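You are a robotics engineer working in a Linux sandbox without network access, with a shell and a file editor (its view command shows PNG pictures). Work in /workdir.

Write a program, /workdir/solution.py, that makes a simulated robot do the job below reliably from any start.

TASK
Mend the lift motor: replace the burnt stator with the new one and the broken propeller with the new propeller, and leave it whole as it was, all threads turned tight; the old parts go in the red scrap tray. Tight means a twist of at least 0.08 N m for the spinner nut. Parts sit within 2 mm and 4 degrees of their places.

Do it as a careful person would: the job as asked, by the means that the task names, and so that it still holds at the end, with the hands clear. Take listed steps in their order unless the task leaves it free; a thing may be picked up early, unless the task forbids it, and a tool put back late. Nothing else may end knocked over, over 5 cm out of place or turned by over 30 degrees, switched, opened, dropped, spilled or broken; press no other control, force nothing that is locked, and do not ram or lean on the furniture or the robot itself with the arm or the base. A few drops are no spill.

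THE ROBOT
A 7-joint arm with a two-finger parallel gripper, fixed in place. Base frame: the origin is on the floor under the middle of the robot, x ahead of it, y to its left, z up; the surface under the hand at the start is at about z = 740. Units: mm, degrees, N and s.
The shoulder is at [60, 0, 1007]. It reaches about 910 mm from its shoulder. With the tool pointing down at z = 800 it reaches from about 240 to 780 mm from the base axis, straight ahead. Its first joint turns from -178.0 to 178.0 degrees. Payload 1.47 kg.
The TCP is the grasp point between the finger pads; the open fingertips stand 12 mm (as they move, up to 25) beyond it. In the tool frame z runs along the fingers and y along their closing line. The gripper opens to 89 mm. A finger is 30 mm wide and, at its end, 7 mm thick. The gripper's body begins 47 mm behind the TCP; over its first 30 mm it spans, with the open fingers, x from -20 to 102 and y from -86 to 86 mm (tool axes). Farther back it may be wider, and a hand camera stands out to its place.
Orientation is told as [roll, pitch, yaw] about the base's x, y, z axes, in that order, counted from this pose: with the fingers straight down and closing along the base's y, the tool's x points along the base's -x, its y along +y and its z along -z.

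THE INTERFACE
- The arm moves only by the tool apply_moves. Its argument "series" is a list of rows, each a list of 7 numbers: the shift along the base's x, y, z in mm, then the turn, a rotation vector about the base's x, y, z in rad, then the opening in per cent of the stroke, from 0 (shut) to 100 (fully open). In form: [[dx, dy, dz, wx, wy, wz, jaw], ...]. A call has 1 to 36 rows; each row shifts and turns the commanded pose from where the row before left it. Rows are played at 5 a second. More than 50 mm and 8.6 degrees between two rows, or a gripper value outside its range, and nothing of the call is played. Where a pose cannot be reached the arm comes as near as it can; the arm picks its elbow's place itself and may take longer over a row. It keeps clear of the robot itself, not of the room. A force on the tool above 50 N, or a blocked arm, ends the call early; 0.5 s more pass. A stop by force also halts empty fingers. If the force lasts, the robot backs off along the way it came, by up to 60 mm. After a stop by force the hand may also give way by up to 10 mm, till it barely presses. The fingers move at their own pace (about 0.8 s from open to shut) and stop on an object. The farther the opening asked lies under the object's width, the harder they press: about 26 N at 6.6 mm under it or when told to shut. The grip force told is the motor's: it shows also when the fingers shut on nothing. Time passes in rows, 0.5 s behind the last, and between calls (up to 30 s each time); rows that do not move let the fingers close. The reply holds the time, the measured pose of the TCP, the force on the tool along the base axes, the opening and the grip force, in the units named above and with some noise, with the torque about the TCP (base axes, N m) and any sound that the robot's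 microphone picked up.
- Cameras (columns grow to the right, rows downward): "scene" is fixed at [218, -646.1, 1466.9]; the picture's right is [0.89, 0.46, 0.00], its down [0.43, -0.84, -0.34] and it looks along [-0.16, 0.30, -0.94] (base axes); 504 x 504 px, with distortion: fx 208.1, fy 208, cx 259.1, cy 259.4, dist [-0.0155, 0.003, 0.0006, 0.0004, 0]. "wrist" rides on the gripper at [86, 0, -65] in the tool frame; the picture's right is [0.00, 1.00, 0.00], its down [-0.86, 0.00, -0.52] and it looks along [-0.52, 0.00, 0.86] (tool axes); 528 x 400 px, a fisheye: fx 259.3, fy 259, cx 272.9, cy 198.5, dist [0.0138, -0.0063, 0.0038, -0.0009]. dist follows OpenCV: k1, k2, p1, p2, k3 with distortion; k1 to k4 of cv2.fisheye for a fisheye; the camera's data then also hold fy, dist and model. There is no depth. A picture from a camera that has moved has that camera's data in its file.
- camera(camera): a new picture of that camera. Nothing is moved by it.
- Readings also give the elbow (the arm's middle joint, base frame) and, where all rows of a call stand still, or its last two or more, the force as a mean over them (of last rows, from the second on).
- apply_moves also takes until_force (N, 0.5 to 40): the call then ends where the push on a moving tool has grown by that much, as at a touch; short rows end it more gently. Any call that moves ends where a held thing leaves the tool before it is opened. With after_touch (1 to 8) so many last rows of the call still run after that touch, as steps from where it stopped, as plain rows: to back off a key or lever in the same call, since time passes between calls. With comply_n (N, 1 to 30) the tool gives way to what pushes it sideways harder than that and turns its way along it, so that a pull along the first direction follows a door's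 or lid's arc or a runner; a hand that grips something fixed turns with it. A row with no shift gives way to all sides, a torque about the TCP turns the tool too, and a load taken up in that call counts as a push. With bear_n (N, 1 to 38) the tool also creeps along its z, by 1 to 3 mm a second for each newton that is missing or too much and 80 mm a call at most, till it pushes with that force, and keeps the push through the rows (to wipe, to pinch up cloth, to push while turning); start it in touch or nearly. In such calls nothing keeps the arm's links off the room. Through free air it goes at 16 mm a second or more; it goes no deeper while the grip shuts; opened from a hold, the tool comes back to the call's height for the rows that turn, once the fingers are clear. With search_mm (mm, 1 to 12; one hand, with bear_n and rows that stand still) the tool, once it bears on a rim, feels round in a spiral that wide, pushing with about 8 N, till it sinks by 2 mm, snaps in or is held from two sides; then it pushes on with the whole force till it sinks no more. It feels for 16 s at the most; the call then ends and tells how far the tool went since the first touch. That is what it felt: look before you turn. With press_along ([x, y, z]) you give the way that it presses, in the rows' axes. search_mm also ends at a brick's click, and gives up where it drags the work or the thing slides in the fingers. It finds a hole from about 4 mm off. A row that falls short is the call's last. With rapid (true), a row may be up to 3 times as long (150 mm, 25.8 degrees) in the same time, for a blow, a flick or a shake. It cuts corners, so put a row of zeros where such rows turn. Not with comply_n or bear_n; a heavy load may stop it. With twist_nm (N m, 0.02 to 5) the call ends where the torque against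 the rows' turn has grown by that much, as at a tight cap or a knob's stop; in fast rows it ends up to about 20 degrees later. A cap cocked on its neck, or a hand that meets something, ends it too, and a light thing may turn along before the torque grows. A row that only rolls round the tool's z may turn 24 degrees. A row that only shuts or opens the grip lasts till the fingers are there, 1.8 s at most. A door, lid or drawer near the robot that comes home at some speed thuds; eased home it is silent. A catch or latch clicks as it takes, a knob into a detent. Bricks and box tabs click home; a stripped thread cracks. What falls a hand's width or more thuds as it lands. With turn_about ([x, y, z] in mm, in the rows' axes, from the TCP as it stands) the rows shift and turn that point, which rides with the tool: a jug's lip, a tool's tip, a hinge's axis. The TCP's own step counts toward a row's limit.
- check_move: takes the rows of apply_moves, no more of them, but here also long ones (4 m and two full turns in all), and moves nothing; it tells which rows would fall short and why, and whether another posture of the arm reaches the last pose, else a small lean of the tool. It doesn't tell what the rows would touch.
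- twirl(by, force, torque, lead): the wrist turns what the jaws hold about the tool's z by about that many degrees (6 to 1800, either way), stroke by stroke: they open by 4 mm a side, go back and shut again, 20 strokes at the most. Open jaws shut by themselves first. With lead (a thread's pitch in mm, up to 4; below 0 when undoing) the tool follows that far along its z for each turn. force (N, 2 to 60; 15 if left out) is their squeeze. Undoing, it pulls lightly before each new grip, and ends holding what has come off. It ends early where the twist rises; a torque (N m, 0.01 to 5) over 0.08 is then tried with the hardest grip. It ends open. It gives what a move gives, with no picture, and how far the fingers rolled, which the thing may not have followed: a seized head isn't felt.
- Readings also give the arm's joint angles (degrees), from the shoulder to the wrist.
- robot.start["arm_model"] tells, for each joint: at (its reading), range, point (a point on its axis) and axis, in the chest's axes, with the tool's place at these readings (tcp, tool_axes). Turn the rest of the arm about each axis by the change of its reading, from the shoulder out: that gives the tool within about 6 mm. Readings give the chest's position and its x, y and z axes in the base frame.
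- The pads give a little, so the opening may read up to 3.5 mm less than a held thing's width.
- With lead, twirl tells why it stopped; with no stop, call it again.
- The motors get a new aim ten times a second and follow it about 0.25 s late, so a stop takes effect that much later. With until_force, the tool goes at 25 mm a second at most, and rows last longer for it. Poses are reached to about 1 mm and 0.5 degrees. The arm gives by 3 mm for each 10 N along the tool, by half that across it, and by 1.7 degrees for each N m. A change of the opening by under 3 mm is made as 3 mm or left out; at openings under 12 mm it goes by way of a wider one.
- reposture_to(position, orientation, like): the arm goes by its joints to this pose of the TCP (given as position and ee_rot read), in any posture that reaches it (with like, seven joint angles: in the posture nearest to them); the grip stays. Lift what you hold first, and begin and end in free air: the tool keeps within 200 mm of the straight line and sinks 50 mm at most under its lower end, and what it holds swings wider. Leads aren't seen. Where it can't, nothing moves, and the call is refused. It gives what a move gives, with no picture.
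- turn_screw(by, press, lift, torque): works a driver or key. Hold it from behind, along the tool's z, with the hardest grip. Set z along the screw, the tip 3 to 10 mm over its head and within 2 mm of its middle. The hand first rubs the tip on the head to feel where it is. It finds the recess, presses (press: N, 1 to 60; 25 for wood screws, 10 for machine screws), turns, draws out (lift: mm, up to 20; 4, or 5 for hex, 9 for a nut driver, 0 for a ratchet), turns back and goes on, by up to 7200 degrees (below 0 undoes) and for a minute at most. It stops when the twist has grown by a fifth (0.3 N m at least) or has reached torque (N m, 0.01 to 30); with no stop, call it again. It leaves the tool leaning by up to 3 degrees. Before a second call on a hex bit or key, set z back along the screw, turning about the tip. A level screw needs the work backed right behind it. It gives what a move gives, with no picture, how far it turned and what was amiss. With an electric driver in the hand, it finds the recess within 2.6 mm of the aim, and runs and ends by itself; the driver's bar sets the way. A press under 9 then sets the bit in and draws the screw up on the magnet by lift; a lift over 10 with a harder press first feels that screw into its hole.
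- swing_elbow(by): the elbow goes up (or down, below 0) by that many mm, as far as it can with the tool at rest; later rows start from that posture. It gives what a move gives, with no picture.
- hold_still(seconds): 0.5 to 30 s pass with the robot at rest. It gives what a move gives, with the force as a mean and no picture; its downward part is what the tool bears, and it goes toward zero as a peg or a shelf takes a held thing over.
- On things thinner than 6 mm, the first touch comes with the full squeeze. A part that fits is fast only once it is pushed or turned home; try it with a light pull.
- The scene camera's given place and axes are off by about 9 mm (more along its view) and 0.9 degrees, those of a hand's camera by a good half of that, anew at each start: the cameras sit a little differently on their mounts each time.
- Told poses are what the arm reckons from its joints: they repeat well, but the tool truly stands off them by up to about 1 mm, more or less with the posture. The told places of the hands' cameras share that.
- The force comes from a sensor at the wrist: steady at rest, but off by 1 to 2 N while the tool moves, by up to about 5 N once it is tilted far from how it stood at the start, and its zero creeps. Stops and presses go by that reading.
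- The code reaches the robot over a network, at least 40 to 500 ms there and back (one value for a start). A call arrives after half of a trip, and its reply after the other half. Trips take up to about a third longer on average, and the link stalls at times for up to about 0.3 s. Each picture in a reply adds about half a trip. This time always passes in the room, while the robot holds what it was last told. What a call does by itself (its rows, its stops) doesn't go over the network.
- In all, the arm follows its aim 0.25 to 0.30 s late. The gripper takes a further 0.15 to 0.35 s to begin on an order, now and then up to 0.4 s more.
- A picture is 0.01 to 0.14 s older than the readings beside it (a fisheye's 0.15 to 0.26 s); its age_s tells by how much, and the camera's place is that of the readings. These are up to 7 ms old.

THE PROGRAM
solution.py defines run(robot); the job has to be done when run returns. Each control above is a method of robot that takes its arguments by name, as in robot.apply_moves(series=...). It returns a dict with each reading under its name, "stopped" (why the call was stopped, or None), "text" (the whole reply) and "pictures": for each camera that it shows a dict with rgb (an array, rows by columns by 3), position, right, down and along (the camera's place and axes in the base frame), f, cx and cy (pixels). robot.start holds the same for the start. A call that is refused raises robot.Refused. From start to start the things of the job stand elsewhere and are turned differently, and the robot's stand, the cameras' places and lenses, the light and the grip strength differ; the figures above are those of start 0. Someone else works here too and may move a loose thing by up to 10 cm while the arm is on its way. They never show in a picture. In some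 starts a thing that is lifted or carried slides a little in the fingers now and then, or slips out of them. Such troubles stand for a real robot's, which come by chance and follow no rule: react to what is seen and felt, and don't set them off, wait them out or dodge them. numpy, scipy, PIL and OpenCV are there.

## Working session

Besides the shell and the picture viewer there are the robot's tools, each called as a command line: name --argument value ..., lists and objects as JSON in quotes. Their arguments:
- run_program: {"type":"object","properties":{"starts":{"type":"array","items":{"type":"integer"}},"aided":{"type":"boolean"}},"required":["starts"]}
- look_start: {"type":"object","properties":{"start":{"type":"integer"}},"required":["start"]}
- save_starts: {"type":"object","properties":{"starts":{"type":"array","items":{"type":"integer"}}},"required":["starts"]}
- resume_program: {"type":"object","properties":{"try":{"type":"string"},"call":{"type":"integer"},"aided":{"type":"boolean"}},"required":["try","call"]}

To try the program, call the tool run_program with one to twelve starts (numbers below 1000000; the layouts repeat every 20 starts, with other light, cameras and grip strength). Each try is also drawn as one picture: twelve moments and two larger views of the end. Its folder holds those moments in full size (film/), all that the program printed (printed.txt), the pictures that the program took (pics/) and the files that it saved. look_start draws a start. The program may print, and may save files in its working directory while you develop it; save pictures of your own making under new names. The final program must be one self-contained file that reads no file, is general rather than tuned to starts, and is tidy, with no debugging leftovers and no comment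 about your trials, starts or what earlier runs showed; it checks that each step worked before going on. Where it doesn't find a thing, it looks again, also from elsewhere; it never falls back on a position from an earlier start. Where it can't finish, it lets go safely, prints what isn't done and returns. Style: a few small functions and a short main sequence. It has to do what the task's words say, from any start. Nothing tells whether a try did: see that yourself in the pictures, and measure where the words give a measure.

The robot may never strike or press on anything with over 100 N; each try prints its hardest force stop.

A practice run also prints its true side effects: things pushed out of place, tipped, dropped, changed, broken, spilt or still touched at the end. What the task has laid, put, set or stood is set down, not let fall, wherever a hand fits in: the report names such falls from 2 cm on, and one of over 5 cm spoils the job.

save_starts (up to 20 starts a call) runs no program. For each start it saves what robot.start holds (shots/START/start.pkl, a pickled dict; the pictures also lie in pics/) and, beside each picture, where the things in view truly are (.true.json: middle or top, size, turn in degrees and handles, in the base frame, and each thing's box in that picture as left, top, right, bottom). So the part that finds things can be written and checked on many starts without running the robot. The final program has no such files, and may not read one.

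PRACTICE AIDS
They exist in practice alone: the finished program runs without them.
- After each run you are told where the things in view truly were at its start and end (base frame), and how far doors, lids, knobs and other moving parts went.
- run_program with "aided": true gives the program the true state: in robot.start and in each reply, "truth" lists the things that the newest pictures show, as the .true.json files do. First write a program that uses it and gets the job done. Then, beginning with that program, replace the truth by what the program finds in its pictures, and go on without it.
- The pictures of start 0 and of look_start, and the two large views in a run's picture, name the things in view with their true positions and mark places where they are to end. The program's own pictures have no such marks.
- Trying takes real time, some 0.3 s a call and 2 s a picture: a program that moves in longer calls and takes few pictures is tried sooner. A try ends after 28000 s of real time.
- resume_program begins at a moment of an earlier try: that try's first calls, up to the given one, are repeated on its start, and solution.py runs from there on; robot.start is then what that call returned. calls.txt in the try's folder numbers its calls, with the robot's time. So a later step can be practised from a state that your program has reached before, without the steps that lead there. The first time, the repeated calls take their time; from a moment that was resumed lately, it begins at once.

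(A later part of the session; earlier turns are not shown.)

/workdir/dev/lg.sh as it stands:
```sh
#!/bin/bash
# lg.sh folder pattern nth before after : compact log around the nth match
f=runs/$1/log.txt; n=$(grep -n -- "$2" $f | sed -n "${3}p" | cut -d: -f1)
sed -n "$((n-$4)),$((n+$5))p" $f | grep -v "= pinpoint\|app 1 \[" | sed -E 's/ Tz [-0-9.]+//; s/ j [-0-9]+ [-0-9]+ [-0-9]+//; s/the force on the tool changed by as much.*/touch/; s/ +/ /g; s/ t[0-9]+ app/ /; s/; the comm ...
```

run_program --starts '[12,1,19,4,2,8,5,10]' --aided true

```text
start 12: the program ran to its end; ended at 1948 s after 798 calls; force stops 0; side effects: none; picture: runs/027_start12/film.png
truly, at the start (base frame, mm): new stator middle [542.0, -526.0, 756.0], turned 119.0 degrees; new propeller middle [609.0, -362.0, 766.0], turned 135.0 degrees; motor bell middle [436.0, -472.0, 802.0], turned -135.0 degrees; spinner nut middle [436.0, -472.0, 833.0], turned -135.0 degrees; broken propeller middle [445.0, -460.0, 806.0], turned -127.0 degrees; lift scrap top [314.0, -644.0, 753.0], turned -135.0 degrees; red scrap tray middle [314.0, -644.0, 761.0], turned -135.0 degrees; motor test block middle [436.0, -472.0, 771.0], turned -135.0 degrees; blue project board middle [461.0, -496.0, 756.0], turned -135.0 degrees; landing pad middle [137.0, -793.0, 764.0], its own corners [[139.0, -802.0, 741.0], [147.0, -677.0, 750.0], [165.0, -748.0, 830.0], [130.0, -946.0, 741.0]], 19% lying open
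truly, at the end (base frame, mm): new stator middle [542.0, -526.0, 756.0], turned 119.0 degrees; new propeller middle [610.0, -362.0, 766.0], turned 135.0 degrees; propeller collar middle [279.0, -407.0, 744.0], turned 24.0 degrees; motor bell middle [436.0, -472.0, 802.0], turned -135.0 degrees; spinner nut middle [232.0, -455.0, 749.0], turned 147.0 degrees; burnt stator middle [436.0, -472.0, 785.0], turned -135.0 degrees; broken propeller middle [433.0, -565.0, 754.0], turned 134.0 degrees; lift scrap top [314.0, -644.0, 753.0], turned -135.0 degrees; motor test block middle [436.0, -472.0, 771.0], turned -135.0 degrees; blue project board middle [461.0, -496.0, 756.0], turned -135.0 degrees; red scrap tray middle [314.0, -644.0, 761.0], turned -135.0 degrees; lift motor leaflet middle [637.0, -704.0, 873.0], turned -126.0 degrees
stopped in row 4: the held thing left the tool; the commanded pose is 
stopped in row 12: the held thing left the tool; the commanded pose is
the broken propeller cannot be found
the broken propeller cannot be found
the broken propeller cannot be found
the broken propeller is not in the fingers
the broken propeller is not in the fingers
the broken propeller is not in the fingers
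the broken propeller is not in the fingers
the broken propeller cannot be found
the fingers met something over the broken propeller
the fingers met something over the broken propeller
the fingers met something over the broken propeller
the fingers met something over the broken propeller
Not done: scrap the broken propeller; take off the bell; scrap the bur

start 1: the program ran to its end; ended at 2556 s after 1065 calls; force stops 0; side effects: none; picture: runs/027_start1/film.png
truly, at the start (base frame, mm): new stator middle [444.0, -176.0, 747.0], turned 34.0 degrees; new propeller middle [645.0, -256.0, 766.0], turned 135.0 degrees; propeller collar middle [472.0, -366.0, 816.0], turned -135.0 degrees; motor bell middle [472.0, -366.0, 802.0], turned -135.0 degrees; spinner nut middle [472.0, -366.0, 833.0], turned -135.0 degrees; burnt stator middle [472.0, -366.0, 785.0], turned -135.0 degrees; broken propeller middle [481.0, -354.0, 806.0], turned -127.0 degrees; lift scrap top [349.0, -537.0, 753.0], turned -135.0 degrees; motor test block middle [472.0, -366.0, 771.0], turned -135.0 degrees; blue project board middle [496.0, -390.0, 756.0], turned -135.0 degrees
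truly, at the end (base frame, mm): new stator middle [444.0, -176.0, 747.0], turned 34.0 degrees; new propeller middle [645.0, -256.0, 766.0], turned 135.0 degrees; propeller collar middle [314.0, -301.0, 744.0], turned 131.0 degrees; motor bell middle [472.0, -365.0, 802.0], turned -135.0 degrees; spinner nut middle [267.0, -349.0, 752.0], turned -100.0 degrees; burnt stator middle [472.0, -365.0, 785.0], turned -135.0 degrees; broken propeller middle [488.0, -455.0, 754.0], turned 152.0 degrees; lift scrap top [349.0, -537.0, 753.0], turned -135.0 degrees; motor test block middle [472.0, -365.0, 771.0], turned -135.0 degrees; blue project board middle [496.0, -390.0, 756.0], turned -135.0 degrees; red scrap tray middle [349.0, -537.0, 761.0], turned -135.0 degrees; lift motor leaflet middle [661.0, -584.0, 873.0], turned -136.0 degrees
the fingers met something over the spinner nut
the fingers met something over the spinner nut
the fingers met something over the spinner nut
the spinner nut cannot be found
the fingers met something over the spinner nut
the fingers met something over the spinner nut
the broken propeller cannot be found
the fingers met something over the broken propeller
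the fingers met something over the broken propeller
the fingers met something over the broken propeller
the broken propeller cannot be taken upright
the fingers met something over the broken propeller
the fingers met something over the broken propeller
the fingers met something over the broken propeller
the fingers met something over the broken propeller
the fingers met something over the broken propeller
the fingers met something over the broken propeller
the fingers met something over the broken propeller
Not done: scrap the broken propeller; take off the bell; scrap the bur

start 19: the program ran to its end; ended at 1391 s after 584 calls; force stops 0; side effects: none; picture: runs/027_start19/film.png
truly, at the start (base frame, mm): new stator middle [558.0, -496.0, 756.0], turned -77.0 degrees; new propeller middle [609.0, -433.0, 766.0], turned 135.0 degrees; propeller collar middle [436.0, -542.0, 816.0], turned -135.0 degrees; motor bell middle [436.0, -542.0, 802.0], turned -135.0 degrees; spinner nut middle [436.0, -542.0, 833.0], turned -135.0 degrees; burnt stator middle [436.0, -542.0, 785.0], turned -135.0 degrees; broken propeller middle [445.0, -530.0, 806.0], turned -127.0 degrees; lift scrap top [314.0, -714.0, 753.0], turned -135.0 degrees; motor test block middle [436.0, -542.0, 771.0], turned -135.0 degrees
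truly, at the end (base frame, mm): new stator middle [558.0, -496.0, 756.0], turned -77.0 degrees; new propeller middle [610.0, -433.0, 766.0], turned 135.0 degrees; propeller collar middle [436.0, -542.0, 816.0], turned 166.0 degrees; motor bell middle [436.0, -542.0, 802.0], turned -135.0 degrees; spinner nut middle [388.0, -587.0, 761.0], turned 133.0 degrees; burnt stator middle [436.0, -542.0, 785.0], turned -135.0 degrees; broken propeller middle [452.0, -544.0, 806.0], turned 175.0 degrees; lift scrap top [308.0, -714.0, 753.0], turned -147.0 degrees; motor test block middle [436.0, -542.0, 771.0], turned -135.0 degrees; blue project board middle [461.0, -567.0, 756.0], turned -135.0 degrees; red scrap tray middle [308.0, -714.0, 761.0], turned -147.0 degrees; lift motor leaflet middle [642.0, -742.0, 873.0], turned -134.0 degrees
the fingers met something over the spinner nut
the fingers met something over the spinner nut
the fingers met something over the spinner nut
the spinner nut is not in the fingers
the spinner nut is not in the fingers
the spinner nut is not in the fingers
the spinner nut is not in the fingers
the spinner nut is not in the fingers
the spinner nut is not in the fingers
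row 1 steps farther than a row can; nothing moved
the spinner nut is not in the fingers
the spinner nut is not in the fingers
Not done: take off the spinner nut; take off the collar; scrap the bro

start 4: the program ran to its end; ended at 1117 s after 424 calls; force stops 0; side effects: none; picture: runs/027_start4/film.png
truly, at the start (base frame, mm): new stator middle [702.0, 112.0, 756.0], turned -50.0 degrees; new propeller middle [637.0, 175.0, 766.0], turned -180.0 degrees; propeller collar middle [592.0, -25.0, 816.0], turned -90.0 degrees; motor bell middle [592.0, -25.0, 802.0], turned -90.0 degrees; spinner nut middle [592.0, -25.0, 833.0], turned -90.0 degrees; broken propeller middle [590.0, -10.0, 806.0], turned -82.0 degrees; lift scrap top [627.0, -233.0, 753.0], turned -90.0 degrees; landing pad middle [607.0, -463.0, 764.0], its own corners [[616.0, -469.0, 741.0], [533.0, -375.0, 750.0], [596.0, -412.0, 830.0], [711.0, -577.0, 741.0]], 19% lying open; red scrap tray middle [627.0, -233.0, 761.0], turned -90.0 degrees
truly, at the end (base frame, mm): new stator middle [702.0, 112.0, 756.0], turned -50.0 degrees; new propeller middle [637.0, 175.0, 766.0], turned 180.0 degrees; propeller collar middle [487.0, 21.0, 744.0], turned -23.0 degrees; motor bell middle [592.0, -25.0, 802.0], turned -90.0 degrees; spinner nut middle [436.0, -155.0, 752.0], turned 111.0 degrees; burnt stator middle [592.0, -25.0, 785.0], turned -90.0 degrees; broken propeller middle [590.0, -10.0, 806.0], turned -82.0 degrees; lift scrap top [627.0, -233.0, 753.0], turned -90.0 degrees; motor test block middle [592.0, -25.0, 771.0], turned -90.0 degrees; blue project board middle [627.0, -25.0, 756.0], turned -90.0 degrees; red scrap tray middle [627.0, -233.0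, 761.0], turned -90.0 degrees; lift motor leaflet middle [895.0, -43.0, 873.0], turned -94.0 degrees
the fingers met something over the collar
the fingers met something over the collar
the fingers met something over the collar
the fingers met something over the collar
the fingers met something over the collar
the collar cannot be found
the fingers met something over the collar
the fingers met something over the collar
the fingers met something over the collar
the fingers met something over the collar
the fingers met something over the collar
Not done: take off the collar; scrap the broken propeller; take off th

start 2: the program ran to its end; ended at 2245 s after 901 calls; force stops 0; side effects: none; picture: runs/027_start2/film.png
truly, at the start (base frame, mm): new stator middle [415.0, -418.0, 753.0], turned -131.0 degrees; new propeller middle [609.0, -433.0, 766.0], turned 135.0 degrees; propeller collar middle [436.0, -542.0, 816.0], turned -135.0 degrees; motor bell middle [436.0, -542.0, 802.0], turned -135.0 degrees; spinner nut middle [436.0, -542.0, 833.0], turned -135.0 degrees; burnt stator middle [436.0, -542.0, 785.0], turned -135.0 degrees; broken propeller middle [445.0, -530.0, 806.0], turned -127.0 degrees; lift scrap top [314.0, -714.0, 753.0], turned -135.0 degrees
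truly, at the end (base frame, mm): 
the broken propeller cannot be taken upright
the fingers met something over the broken propeller
the broken propeller cannot be found
the fingers met something over the broken propeller
the broken propeller cannot be found
the fingers met something over the broken propeller
the fingers met something over the broken propeller
the fingers met something over the broken propeller
the broken propeller cannot be found
The motor is mended.

start 8: the program ran to its end; ended at 1168 s after 423 calls; force stops 0; side effects: none; picture: runs/027_start8/film.png
truly, at the start (base frame, mm): new stator middle [503.0, -347.0, 756.0], turned -9.0 degrees; new propeller middle [716.0, -327.0, 766.0], turned 135.0 degrees; motor bell middle [542.0, -436.0, 802.0], turned -135.0 degrees; spinner nut middle [542.0, -436.0, 833.0], turned -135.0 degrees; broken propeller middle [551.0, -424.0, 806.0], turned -127.0 degrees; lift scrap top [420.0, -608.0, 753.0], turned -135.0 degrees; landing pad middle [243.0, -757.0, 764.0], its own corners [[245.0, -767.0, 741.0], [253.0, -642.0, 750.0], [271.0, -712.0, 830.0], [236.0, -911.0, 741.0]], 19% lying open
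truly, at the end (base frame, mm): new stator middle [503.0, -347.0, 756.0], turned -9.0 degrees; new propeller middle [715.0, -327.0, 766.0], turned 135.0 degrees; propeller collar middle [542.0, -436.0, 816.0], turned -159.0 degrees; motor bell middle [542.0, -436.0, 802.0], turned -135.0 degrees; spinner nut middle [474.0, -461.0, 761.0], turned 84.0 degrees; burnt stator middle [542.0, -436.0, 785.0], turned -136.0 degrees; broken propeller middle [555.0, -428.0, 806.0], turned -147.0 degrees; lift scrap top [428.0, -597.0, 753.0], turned -140.0 degrees; motor test block middle [542.0, -436.0, 771.0], turned -135.0 degrees; blue project board middle [567.0, -461.0, 756.0], turned -135.0 degrees; red scrap tray middle [428.0, -597.0, 761.0], turned -140.0 degrees; lift motor leaflet middle [747.0, -650.0, 873.0], turned -138.0 degrees
the fingers met something over the spinner nut
the fingers met something over the spinner nut
the fingers met something over the spinner nut
the fingers met something over the spinner nut
the fingers met something over the spinner nut
the fingers met something over the spinner nut
stopped in row 4: the held thing left the tool; the commanded pose is 
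the fingers met something over the spinner nut
the spinner nut cannot be found
the fingers met something over the spinner nut
the fingers met something over the spinner nut
the fingers met something over the spinner nut
Not done: take off the spinner nut; take off the collar; scrap the bro

start 5: the program ran to its end; ended at 995 s after 428 calls; force stops 0; side effects: none; picture: runs/027_start5/film.png
truly, at the start (base frame, mm): new stator middle [408.0, -334.0, 747.0], turned -80.0 degrees; new propeller middle [645.0, -398.0, 766.0], turned 135.0 degrees; propeller collar middle [472.0, -507.0, 816.0], turned -135.0 degrees; motor bell middle [472.0, -507.0, 802.0], turned -135.0 degrees; spinner nut middle [472.0, -507.0, 833.0], turned -135.0 degrees; broken propeller middle [481.0, -495.0, 806.0], turned -127.0 degrees; lift scrap top [349.0, -679.0, 753.0], turned -135.0 degrees
truly, at the end (base frame, mm): new stator middle [408.0, -334.0, 747.0], turned -80.0 degrees; new propeller middle [645.0, -398.0, 766.0], turned 135.0 degrees; propeller collar middle [314.0, -442.0, 744.0], turned -12.0 degrees; motor bell middle [471.0, -507.0, 802.0], turned -129.0 degrees; spinner nut middle [268.0, -489.0, 752.0], turned 21.0 degrees; burnt stator middle [471.0, -507.0, 785.0], turned -130.0 degrees; broken propeller middle [368.0, -674.0, 758.0], turned 135.0 degrees; lift scrap top [350.0, -679.0, 753.0], turned -135.0 degrees; red scrap tray middle [350.0, -679.0, 761.0], turned -135.0 degrees; motor test block middle [471.0, -507.0, 771.0], turned -129.0 degrees; blue project board middle [497.0, -532.0, 756.0], turned -135.0 degrees; landing pad middle [172.0, -828.0, 764.0], its own corners [[174.0, -838.0, 741.0], [182.0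, -712.0, 750.0], [201.0, -783.0, 830.0], [165.0, -982.0, 741.0]], 19% lying open; lift motor leaflet middle [680.0, -704.0, 873.0], turned -135.0 degrees
the spinner nut does not come off
the spinner nut does not come off
the spinner nut does not come off
the spinner nut is not in the fingers
The motor is mended.

start 10: the program ran to its end; ended at 529 s after 251 calls; force stops 0; side effects: none; picture: runs/027_start10/film.png
truly, at the start (base frame, mm): new stator middle [387.0, -473.0, 756.0], turned 126.0 degrees; new propeller middle [574.0, -468.0, 766.0], turned 135.0 degrees; propeller collar middle [401.0, -578.0, 816.0], turned -135.0 degrees; motor bell middle [401.0, -578.0, 802.0], turned -135.0 degrees; spinner nut middle [401.0, -578.0, 833.0], turned -135.0 degrees; burnt stator middle [401.0, -578.0, 785.0], turned -135.0 degrees; broken propeller middle [410.0, -566.0, 806.0], turned -127.0 degrees; lift scrap top [278.0, -750.0, 753.0], turned -135.0 degrees; motor test block middle [401.0, -578.0, 771.0], turned -135.0 degrees; red scrap tray middle [278.0, -750.0, 761.0], turned -135.0 degrees
truly, at the end (base frame, mm): new stator middle [387.0, -473.0, 756.0], turned 126.0 degrees; new propeller middle [574.0, -468.0, 766.0], turned 135.0 degrees; propeller collar middle [244.0, -513.0, 744.0], turned -100.0 degrees; motor bell middle [401.0, -578.0, 802.0], turned -135.0 degrees; spinner nut middle [198.0, -558.0, 752.0], turned 125.0 degrees; burnt stator middle [401.0, -578.0, 785.0], turned -135.0 degrees; broken propeller middle [273.0, -719.0, 758.0], turned -45.0 degrees; lift scrap top [279.0, -749.0, 753.0], turned -135.0 degrees; red scrap tray middle [279.0, -749.0, 761.0], turned -135.0 degrees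; motor test block middle [401.0, -578.0, 771.0], turned -135.0 degrees; blue project board middle [426.0, -602.0, 756.0], turned -135.0 degrees; landing pad middle [102.0, -899.0, 764.0], its own corners [[104.0, -908.0, 741.0], [111.0, -783.0, 750.0], [130.0, -854.0, 830.0], [95.0, -1052.0, 741.0]], 19% lying open; lift motor leaflet middle [606.0, -786.0, 873.0], turned -135.0 degrees
The motor is mended.
```

```bash
cd /workdir; for k in 1 2; do dev/lg.sh 027_start4 "> nudge" $k 1 6 | grep -v "^>" | cut -c1-150; done; dev/lg.sh 027_start4 "met something" 1 4 0 | cut -c1-150; echo; for k in 1 2; do dev/lg.sh 027_start8 "> nudge" $k 1 6 | grep -v "^>"| cut -c1-150; done;  dev/lg.sh 027_start8 "met something" 1 4 0 | cut -c1-150
```

```text
 = locate collar [489.8 -69.2 744.5] mid [488.2 -69.4 748.2] tilt [-24. -3.] head 0.0 TRUE [488.0, -69.0, 748.0] foot 739.0 yaw -13.0 tilt 26
 100  34 [481.3 -39. 805.9] [ 0. 0.1 -89.8] F [0.5 0.3 0.1] gap 0.0 
 101  16 until=3.0 [481.9 -38.6 767.5] [ 0.1 0.1 -89.9] F [0.4 0.3 0.1] gap 0.0 
 102  13 until=4 [480.3 -89.3 767.3] [ 0.1 0.1 -89.9] F [0.5 0.6 0.1] gap 0.0 
 103  4 [480.2 -84.9 817.8] [ 0. -0.3 -90.3] F [0.4 0.4 0.1] gap 0.0 
 104  36 [487.2 -68.6 913. ] [-0.1 -0.1 7.4] F [0.4 0.1 0. ] gap 60.0 
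 = locate collar [ 487.2 -114.9 740. ] mid [ 487.2 -114.9 744. ] tilt [0. 0.] head 0.0 TRUE [487.0, -114.0, 744.0] foot 740.0 yaw -20.0 tilt 0
 110  14 [ 480.7 -145.6 806.1] [ 0.3 -0.2 90.3] F [0.1 0.4 0.3] gap 0.0 
 111  16 until=3.0 [ 480.2 -145.5 767.5] [-0.4 -0.1 89.8] F [0.3 0.4 0.2] gap 0.0 
 112  13 until=4 [480.4 -94.3 767.3] [-0.1 0.2 90.3] F [0.5 0.4 0.1] gap 0.0 
 113  4 [480.1 -98.7 817.8] [-0.1 0.2 90.3] F [0.1 0.5 0.3] gap 0.0 
 114  15 [ 487.7 -115.3 916.1] [ 0.1 -0.1 -0.2] F [0. 0.5 0.2] gap 60.0 
 = locate collar [486.8 -69.5 740. ] mid [486.8 -69.5 744. ] tilt [0. 0.] head 0.0 TRUE [487.0, -69.0, 744.0] foot 740.0 yaw -24.0 tilt 0
> grasp collar
 120  3 [486.4 -69.6 805.8] [ 0. 0.2 14.7] F [0.3 0.4 0.3] gap 36.0 
 121  8 until=4 [487. -69.3 773.7] [ 0.1 -0.3 15.1] F [-0.6 0.6 1.9] gap 36.0 row 8: touch
PRINT Setback: the fingers met something over the collar

 = locate spinner nut [ 468.6 -427.9 749. ] mid [ 468.6 -427.9 761.5] tilt [0. 0.] head 0.0 TRUE [469.0, -428.0, 761.0] foot 749.0 yaw 57.0 tilt 0
 55  36 [ 469.2 -396.5 828. ] [ 0. -0.2 -114.1] F [-0.4 0.4 0.2] gap 0.0 
 56  2 [ 469.8 -396.1 806.7] [ 0.1 -0.1 -106.2] F [0.2 0.4 0.3] gap 0.0 
 57  12 until=3.0 [ 469.6 -397.6 776.2] [ 0. -0.1 -105.8] F [-0.2 0.5 0.3] gap 0.0 
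 58  13 until=4 [ 464.1 -414.8 775.8] [ -0.1 0. -105.7] F [-0.2 0.6 0.2] gap 0.0 row 7: touch
 59  4 [ 465.6 -410.9 826.3] [ -0.1 0. -106.2] F [-0.4 0.8 0.1] gap 0.0 
 = locate spinner nut [ 464.2 -441.9 749. ] mid [ 464.2 -441.9 761.5] tilt [0. 0.] head 0.0 TRUE [464.0, -441.0, 761.0] foot 749.0 yaw 71.0 tilt 0
 67  3 [ 466. -412. 811.] [ -0.3 0.2 -16. ] F [-0.2 0.6 0. ] gap 0.0 
 68  14 until=3.0 [ 466.5 -411.6 776.5] [ 0.3 0.1 -16. ] F [-0.4 0.4 0.1] gap 0.0 
 69  13 until=4 [ 457.3 -444. 777. ] [ 0.2 0.1 -16.1] F [-0.5 0.5 0.2] gap 0.0 row 10: touch
 70  4 [ 457.9 -439.4 827.6] [ 0.1 0. -16. ] F [-0.7 0.5 -0.2] gap 0.0 
 71  5 [ 464.4 -441.9 914.8] [ 0.1 0. -16. ] F [-0.8 0.7 0.5] gap 60.3 
 = locate spinner nut [ 458.7 -470.4 749. ] mid [ 458.7 -470.4 761.5] tilt [0. 0.] head 0.0 TRUE [459.0, -470.0, 761.0] foot 749.0 yaw 75.0 tilt 0
> grasp spinner nut
 88  3 [ 458.2 -470. 822.8] [ -0.1 -0.1 134. ] F [-0.4 0.5 0.1] gap 34.5 
 89  10 until=4 [ 459.1 -470. 786. ] [ 0.3 0.1 134. ] F [-0.2 0.6 0.4] gap 34.5 row 10: touch
PRINT Setback: the fingers met something over the spinner nut
```

```bash
cd /workdir; wc -l dev/sol.py; sed -n 1,420p dev/sol.py
```

```text
1066 dev/sol.py
"""Mends the lift motor: strips it, scraps the old stator and propeller, rebuilds it with the new ones.

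Lengths are in mm and angles in degrees. Places on the board are (u, v) from the motor's
axis: u points away from the robot, v away from the scrap tray. A tilt is a level vector:
its length is the angle by which a part's axis leans, its direction the way it leans.
"""
from dataclasses import dataclass
from typing import NamedTuple

import cv2
import numpy as np
from scipy.ndimage import maximum_filter1d
from scipy.optimize import least_squares
from scipy.spatial.transform import Rotation as Rot

# Heights of what a part can rest on.
TABLE = 740.0
BOARD = TABLE + 9
TRAY_FLOOR, TRAY_RIM = BOARD + 4, BOARD + 24
PEG, BLOCK, POST = BOARD + 12, BOARD + 18, BOARD + 44

# Rectangles as (u from, u to, v from, v to).
BOARD_SIZE, BLOCK_SIZE, TRAY_SIZE = (-95, 165, -275, 275), (-42, 42, -55, 55), (-122, 122, -57, 57)
WORK_AREA = (-370, 200, -400, 340)

# What stands fixed about the motor, each with the height of its top.
FIXTURES = {
    'board': (BOARD_SIZE, BOARD), 'block': (BLOCK_SIZE, BLOCK), 'post': ((-7, 7, -7, 7), POST),
    'connector': ((-10, 10, -62, -48), BLOCK + 8), 'peg': ((42, 48, 197, 203), PEG + 13),
    'foot of the peg': ((30, 60, 185, 215), PEG), 'tub': ((-120, 190, 340, 400), TABLE + 84),
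    'leaflet': ((245, 250, -170, 170), POST + 30),
}

# Colours as ranges of hue, saturation and value.
RED = (-15, 14), (0.5, 1), (0.12, 9)
COPPER = (12, 28.5), (0.2, 1), (0.2, 9)
GOLD = (28, 62), (0.62, 1), (0.15, 9)
BEIGE = (25, 60), (0.12, 0.45), (0.15, 9)
PALE_BLUE = (185, 235), (0.1, 0.5), (0.25, 9)
DEEP_BLUE = (180, 235), (0.48, 1), (0.15, 9)
WHITE = (0, 360), (0, 0.22), (0.3, 9)
GREY = (0, 360), (0, 0.3), (0, 0.7)
BLACK = (0, 360), (0, 1), (0, 0.27)
BOARD_RGB = np.array([118.0, 143.0, 170.0])

SHOULDER = np.array([60.0, 0.0, 1007.0])
FINGER = 25.0  # from the TCP to the tips of the nearly shut fingers
GIVE = np.array([0.15, 0.15, 0.3])  # mm per N
PITCH_RANGE = (-25, 68)  # beyond it the hand's body meets the table
STROKE, THREAD_PITCH, THREAD_LENGTH = 300.0, 1.0, 6.3
UPRIGHT = np.zeros(2)
TRIES = 12


class Setback(Exception):
    """A step did not work out."""


class Match(NamedTuple):
    """How well a part's looks fit a pose, the middle of its face there, and how it rests."""
    score: float
    spot: np.ndarray
    support: float
    tilt: np.ndarray
    doubt: float  # how much of the score a plain straight edge would give


class Grip(NamedTuple):
    """How a part sits in the hand."""
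    foot: np.ndarray  # in the hand's axes
    pitch: float  # the hand's pitch for setting it down
    lean: float  # the angle by which it then still leans
    turn: float  # its heading less the hand's yaw


@dataclass(eq=False)
class Part:
    name: str
    width: float
    height: float
    seat: float  # height of its foot on the motor
    hold: float  # height of the fingertips over its foot
    face: float  # height of its top face over its foot
    pieces: list  # (colour, discs): each piece is the hull of some discs (radius, height)
    leans: tuple  # angles at which it comes to lie when it is not upright
    repeat: float = 0.0  # it looks the same after this turn; 0 for any
    lined_up: float = 0.0  # its heading on the motor
    foot: np.ndarray = None
    tilt: np.ndarray = None
    heading: float = 0.0
    fitted: bool = False

    @property
    def bladed(self):
        return self.repeat == 180

    @property
    def length(self):
        return 202 if self.bladed else self.width

    @property
    def lying(self):
        return np.linalg.norm(self.tilt) > 45

    @property
    def discs(self):
        return np.array([(self.width / 2, 0), (self.width / 2, self.face), (3, self.height)])

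    def sag(self, lean):
        """How far its lowest point lies under its foot when it leans by that angle."""
        return (self.discs @ [np.sin(np.radians(lean)), -np.cos(np.radians(lean))]).max()

    def outline(self):
        blades = [border((-self.length / 2, self.length / 2, -12, 12), [0, 0], self.heading, 9)] * self.bladed
        return np.vstack([rims(self.discs), *blades]) @ tipped(self.tilt).T + self.foot

    def spot(self):
        return self.foot + self.face * tipped(self.tilt)[:, 2]

    def note(self, match):
        self.foot, self.tilt = match.spot - self.face * tipped(match.tilt)[:, 2], match.tilt


def make_parts():
    """The nut, collar and bell, the broken and new propellers, the burnt and new stators, and the motor's base."""
    dome = [(RED, [(10.3, 0), (10.3, 12), (9.3, 16), (7.2, 20), (4, 23.5), (0.5, 25)])]
    washer = [(DEEP_BLUE, [(10.8, 0), (10.8, 8)]), (DEEP_BLUE, [(10.8, 8)]), (None, [(3.3, 8)])]
    can = [(BLACK, [(23, 0), (23, 18.5)]), (GOLD, [(23, 18.5), (23, 22), (22, 23)]), (None, [(19.2, 23)]),
           (GOLD, [(9.3, 23.5)]), (None, [(2.6, 25), (2.6, 52)])]
    old_hub, new_hub = ([(colour, [(10.8, 0), (10.8, 11)]), (colour, [(10.8, 11)]), (None, [(3.4, 11)])] for colour in (BEIGE, WHITE))
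    core, core_hole = [(19.8, 2), (19.8, 12.7)], (None, [(7.2, 14)])
    windings = [(None, core), (COPPER, [(18, 13)]), (None, [(9.6, 14)]), core_hole]
    return [
        Part('spinner nut', 20.4, 25, BOARD + 71, 2, 11, dome, (90,)),
        Part('collar', 22, 8, BOARD + 63, 1.8, 8, washer, (24, 90)),
        Part('bell', 48, 52, BOARD + 27, 6, 23, can, (18, 90, 126), 60),
        Part('broken propeller', 22, 11, BOARD + 52, 1.8, 11, old_hub, (90,), 180),
        Part('new propeller', 22, 11, BOARD + 52, 1.8, 11, new_hub, (90,), 180),
        Part('burnt stator', 40, 14, BOARD + 29, 1.5, 14, [(BLACK, core), core_hole], (21, 90)),
        Part('new stator', 40, 14, BOARD + 29, 1.5, 14, windings, (21, 90), 30),
        Part('base', 13, 26, BLOCK, 0, 26, [(GREY, [(22, 0), (22, 4)]), (None, [(6.5, 4), (6.5, 26)])], ()),
    ]


# ---------------------------------------------------------------- geometry

def turn(yaw):
    return Rot.from_euler('z', yaw, degrees=True).as_matrix()


def tipped(tilt):
    return Rot.from_rotvec([-tilt[1], tilt[0], 0], degrees=True).as_matrix()


def attitude(pose):
    return Rot.from_euler('xyz', pose[3:], degrees=True)


def wrap(angle, period=360.0):
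    return (angle + period / 2) % period - period / 2


def direction(vector):
    return np.degrees(np.arctan2(vector[1], vector[0]))


def bearing(place):
    return direction(place[:2] - SHOULDER[:2])


def apart(a, b):
    return np.linalg.norm(a[..., :2] - b[..., :2], axis=-1)


def raised(pose, by):
    return pose + by * np.eye(len(pose))[2]


def circle(count):
    angles = np.linspace(0, 2 * np.pi, count, endpoint=False)
    return np.c_[np.cos(angles), np.sin(angles)]


def rims(discs):
    return np.vstack([np.c_[radius * circle(40), np.full(40, height)] for radius, height in discs])


def inside(places, box, margin=0):
    u, v = places[..., 0], places[..., 1]
    return (u > box[0] - margin) & (u < box[1] + margin) & (v > box[2] - margin) & (v < box[3] + margin)


def border(box, centre, yaw, top):
    corners = np.array([[u, v, 0] for u, v in zip(np.repeat(box[:2], 2), np.roll(np.repeat(box[2:], 2), -1))])
    edges = np.vstack([np.linspace(a, b, 60) for a, b in zip(corners, np.roll(corners, 1, 0))])
    return edges @ turn(yaw).T + [*centre[:2], top]


def hand_pose(place, yaw):
    """Fingertips at a place, pointing down, and leaning outward as far as the reach needs."""
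    wrist = max(place[2], 850) + 272 - SHOULDER[2]
    short = apart(place, SHOULDER) - 76 - np.sqrt(640 ** 2 - wrist ** 2)
    lean, way = max(short, 0) / 4.7, np.radians(bearing(place) - yaw)
    yaw = bearing(place) + (yaw - bearing(place)) % 360
    return np.array([*place, lean * np.sin(way), -lean * np.cos(way), yaw])


def room(pose, points, width, length=0):
    """How far some points are from the hand, opened round a part of that size."""
    x, y, z = attitude(pose).inv().apply(points - pose[:3]).T
    across = abs(y) - width / 2 - np.interp(z, [0, 30, 70], [15, 20, 65])
    ahead, behind = (np.where(z > 62, body, max(16, length / 2)) for body in (115, 45))
    return np.maximum.reduce([across, -x - ahead, x - behind])[z > -1].min(initial=99)


# ---------------------------------------------------------------- seeing

class View:
    """A picture of the hand's camera. `mount` corrects its told place and axes, `gain` its colours."""

    def __init__(self, picture, mount, gain):
        self.told, self.mount = picture, mount
        self.rgb = np.float32(picture['rgb'] * gain)
        self.axes = np.array([picture[name] for name in ('right', 'down', 'along')])

    @property
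    def eye(self):
        return self.told['position'] + self.mount[:3] @ self.axes

    def pixels(self, points):
        q = (points - self.eye) @ (Rot.from_rotvec(self.mount[3:]).as_matrix() @ self.axes).T
        r = np.hypot(q[..., 0], q[..., 1]) + 1e-9
        angle = np.arctan2(r, q[..., 2])
        scale = angle * np.polyval([*self.told['dist'][::-1], 1], angle ** 2) / r
        return q[..., :2] * scale[..., None] * [self.told['f'], self.told['fy']] + [self.told['cx'], self.told['cy']]

    def past_fingers(self, points):
        x, y = np.moveaxis(self.pixels(points) - [self.told['cx'], self.told['cy']], -1, 0)
        return (y < 30) | (abs(x) < 40)

    def colours(self, points):
        return cv2.remap(self.rgb, np.float32(self.pixels(points)), None, cv2.INTER_LINEAR)


def grid(half, cell):
    n = int(half / cell)
    y, x = np.mgrid[-n:n + 1, -n:n + 1] * cell
    return np.stack([x, y, 0 * x], -1)


def shows(rgb, colour):
    hue, sat, value = cv2.split(cv2.cvtColor(rgb / 255, cv2.COLOR_RGB2HSV))
    (h0, h1), (s0, s1), (v0, v1) = colour
    return ((hue - h0) % 360 <= h1 - h0) & (sat >= s0) & (sat <= s1) & (value >= v0) & (value <= v1)


def correlate(field, kernel):
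    return cv2.filter2D(np.float32(field), -1, np.float32(kernel), borderType=cv2.BORDER_CONSTANT)


def slopes(layers, cell):
    """Edges as complex numbers, with twice the angle of their normal."""
    gy, gx = np.gradient(cv2.GaussianBlur(layers, (0, 0), max(0.6, 0.5 / cell)), axis=(0, 1))
    return ((gx + 1j * gy) ** 2).sum(-1) / min(cell, 1.0) ** 2


def edge_field(rgb, cell):
    """The edges of a picture, with a size that nears 1 where they are clear."""
    field = slopes(np.log(rgb + 25), cell)
    return field / (abs(field) + 0.06 ** 2)


def sketch(part, tilt, eye, n, cell):
    """Layers with the ground and each piece of a part, as `eye` sees them in the level plane of its face."""
    axes = tipped(tilt)
    level = eye @ axes[:, 2] + part.face
    layers = np.zeros((2 * n + 1, 2 * n + 1, len(part.pieces) + 1), np.float32)
    layers[..., 0] = 1
    for k in np.argsort([-abs(np.mean(discs, 0)[1] - level) for _, discs in part.pieces], kind='stable'):
        points = (rims(part.pieces[k][1]) - [0, 0, part.face]) @ axes.T
        flat = eye[:2] + (points - eye)[:, :2] * eye[2] / (eye[2] - points[:, 2:])
        fine = np.zeros((8 * n + 4,) * 2, np.uint8)
        cv2.fillConvexPoly(fine, cv2.convexHull(np.int32(((flat / cell + n) * 4 + 1.5) * 16)), 255, shift=4)
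        cover = cv2.resize(fine, layers.shape[:2], interpolation=cv2.INTER_AREA) / np.float32(255)
        layers *= 1 - cover[..., None]
        layers[..., k + 1] = cover
    return layers


def likeness(view, part, spot, tilt, half, cell):
    """Maps of how well a part's edges and colours match with its face at the places round `spot`, and of the doubt."""
    n = int((part.width / 2 + 20) / cell)
    rgb = view.colours(spot + grid((int(half / cell) + n + 0.5) * cell, cell))
    layers = sketch(part, tilt, view.eye - spot, n, cell)
    field, kernel = edge_field(rgb, cell), slopes(layers, cell)
    kernel /= abs(kernel).sum()
    edges = correlate(field.real, kernel.real) + correlate(field.imag, kernel.imag)
    one_way = np.hypot(correlate(field.real, abs(kernel)), correlate(field.imag, abs(kernel)))
    around = abs(cv2.distanceTransform(np.uint8(layers[..., 0] > 0.5), cv2.DIST_L2, 3) * cell - 10) < 4
    tints = []
    for colour in {colour for colour, _ in part.pieces if colour}:
        mask = layers[..., 1:][..., [piece[0] == colour for piece in part.pieces]].sum(-1)
        tints.append(correlate(shows(rgb, colour), mask / (mask.sum() + 1) - around / around.sum() / 2))
    return np.array([edges, np.mean(tints, 0), 0.6 * one_way])[:, n:-n, n:-n]


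def pinpoint(views, part, guess, rests, half, cell=0.5):
    """The best match near a guess among some rests, each the height of a support and a tilt."""
    matches = []
    for support, tilt in rests:
        spot = np.array([*guess[:2], support + part.sag(np.linalg.norm(tilt)) + part.face * tipped(tilt)[2, 2]])
        edges, tint, doubt = np.mean([likeness(view, part, spot, tilt, half, cell) for view in views], 0)
        score = edges + 2 * np.minimum(tint - 0.2, 0)
        j, i = np.add(np.unravel_index(score[1:-1, 1:-1].argmax(), score[1:-1, 1:-1].shape), 1)
        finer = [(a - c) / 2 / min(a - 2 * b + c, -1e-6) for a, b, c in (score[j, i - 1:i + 2], score[j - 1:j + 2, i])]
        spot += grid(half, cell)[j, i] + cell * np.clip([*finer, 0], -1, 1)
        matches.append(Match(score[j, i], spot, support, tilt, doubt[j, i]))
    return max(matches, key=lambda match: match.score)


def rests(part, supports):
    tilts = [UPRIGHT, *(angle * way for angle in part.leans for way in circle(8 if angle < 45 else 16))]
    return [(support, tilt) for support in supports for tilt in tilts]


def settle(views, part, guess, supports, propped):
    """How a part lies near a guess: upright, unless on its side or, if it can be `propped`, aslant fits clearly better."""
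    best = pinpoint(views, part, guess, rests(part, supports), 14, 1.0)
    for step in (12, 12, 6, 3):
        near = [(best.support + rise, best.tilt) for rise in (0, -step / 2, step / 2) if best.support + rise >= TABLE]
        best = pinpoint(views, part, best.spot, near + [(best.support, best.tilt + way) for way in step * circle(8)], 7, 0.8)
    upright = pinpoint(views, part, guess, [(support, UPRIGHT) for support in supports], 14, 0.8)
    possible = propped or np.linalg.norm(best.tilt) > 60
    return best if possible and best.score > upright.score + 0.08 else upright


def candidates(view, part, centre, half, allowed):
    """The likeliest few places of a part's face in a wide square."""
    places = centre + grid(half, 1.5)
    edges, tint, doubt = likeness(view, part, centre, UPRIGHT, half, 1.5)
    score = (edges + tint - doubt) * allowed(places)
    for _ in range(5):
        place = places.reshape(-1, 3)[score.argmax()]
        score[apart(places, place) < 25] = 0
        yield place


def find_patches(view, centre, half, cell, yaws, patches):
    """Fits a pattern of coloured rectangles: the share of it that matches, its origin and its yaw."""
    places = centre + grid(half, cell)
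    rgb = view.colours(places)
    seen = ~shows(rgb, BLACK)
    votes = [seen * (2.0 * shows(rgb, colour) - 1) for colour, _ in patches]
    pattern = grid(np.abs([box for _, box in patches]).max() * 1.25, cell)
    found = []
    for yaw in yaws:
        masks = [inside(pattern @ turn(yaw), box) for _, box in patches]
        score = sum(map(correlate, votes, masks)) / np.sum(masks)
        found.append((score.max(), places[score > score.max() - 0.002].mean(0), yaw))
    return max(found, key=lambda match: match[0])


def blade_match(view, foot):
    """How well the outline of a propeller's blades matches for each half degree of its whole blade's heading."""
    field = edge_field(view.colours(raised(foot, 5.5) + grid(105, 0.7)), 0.7)
    r = np.r_[-68:-24:2, 24:96:2]
    side = np.interp(abs(r), [14, 48, 72, 93, 102], [6, 12, 10.5, 7, 2])
    ways = np.exp(1j * np.radians(np.arange(0, 360, 0.5)))[:, None]
    at = np.r_[r + 1j * side, r - 1j * side] * ways / 0.7 + len(field) // 2 * (1 + 1j)
    score = -(field[np.rint(at.imag).astype(int), np.rint(at.real).astype(int)] / ways ** 2).real.mean(1)
    return np.mean([np.roll(score, k) for k in range(-3, 4)], 0)


def heading_of(view, part, foot):
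    """The way in which a blade of a part points, or one of the dark gaps between its teeth or spokes."""
    if part.bladed or not part.repeat:
        return blade_match(view, foot).argmax() / 2 if part.bladed else 0.0
    places, count = grid(17, 0.4), 360 / part.repeat
    spot = places[..., 0] + 1j * places[..., 1]
    band = (abs(spot) > 10) & (abs(spot) < 17)
    rgb = view.colours(raised(foot, part.face) + places)[band]
    dark = rgb[:, 2] - rgb[:, 0] if count == 6 else -rgb.sum(-1)
    return np.degrees(np.angle(((dark - dark.mean()) * np.exp(1j * count * np.angle(spot[band]))).sum())) / count


def calibrate(views, nut, mount):
    """Fits the camera's mount and the nut's place to views of the nut from several sides."""
    for half in (16, 10, 6, 2):
        matches = [pinpoint([view], nut, nut.foot, [(nut.seat, UPRIGHT)], half, 0.4) for view in views]
        seen = [view.pixels(match.spot) for view, match in zip(views, matches)]

        def misfit(x):
            mount[:], nut.foot = x[2:], np.array([*x[:2], nut.seat])
            off = [view.pixels(raised(nut.foot, nut.face)) - pixel for view, pixel in zip(views, seen)]
            return np.r_[np.ravel(off) / 0.5, x[2:5] / 4, x[5:] / np.radians(0.4)]

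        rest = misfit(least_squares(misfit, np.r_[nut.foot[:2], mount], x_scale='jac', loss='soft_l1').x)
    if min(match.score for match in matches) < 0.4 or abs(rest[:-6]).max() > 3:
        raise Setback('the views of the spinner nut do not agree')


# ---------------------------------------------------------------- moving

class Arm:
    """Moves the point between the fingertips. A pose is (x, y, z, roll, pitch, yaw)."""

    def __init__(self, robot):
        self.robot, self.now, self.gap = robot, robot.start, robot.start['finger_gap']

    @property
    def pose(self):
        pose = np.array([*self.now['position'], *self.now['ee_rot']], float)
        pose[:3] += attitude(pose).apply([0, 0, -FINGER])
        rough = 180 + bearing(pose) - self.now['joint angles'][6]
        pose[5] = rough + wrap(pose[5] - rough)
        return pose

    def rows(self, poses, step=45.0):
        """Rows that lead through the poses, from where the hand would stand if nothing pushed it."""
        here = self.pose - [*GIVE * self.now.get('mean force', self.now['contact_force']), 0, 0, 0]
```

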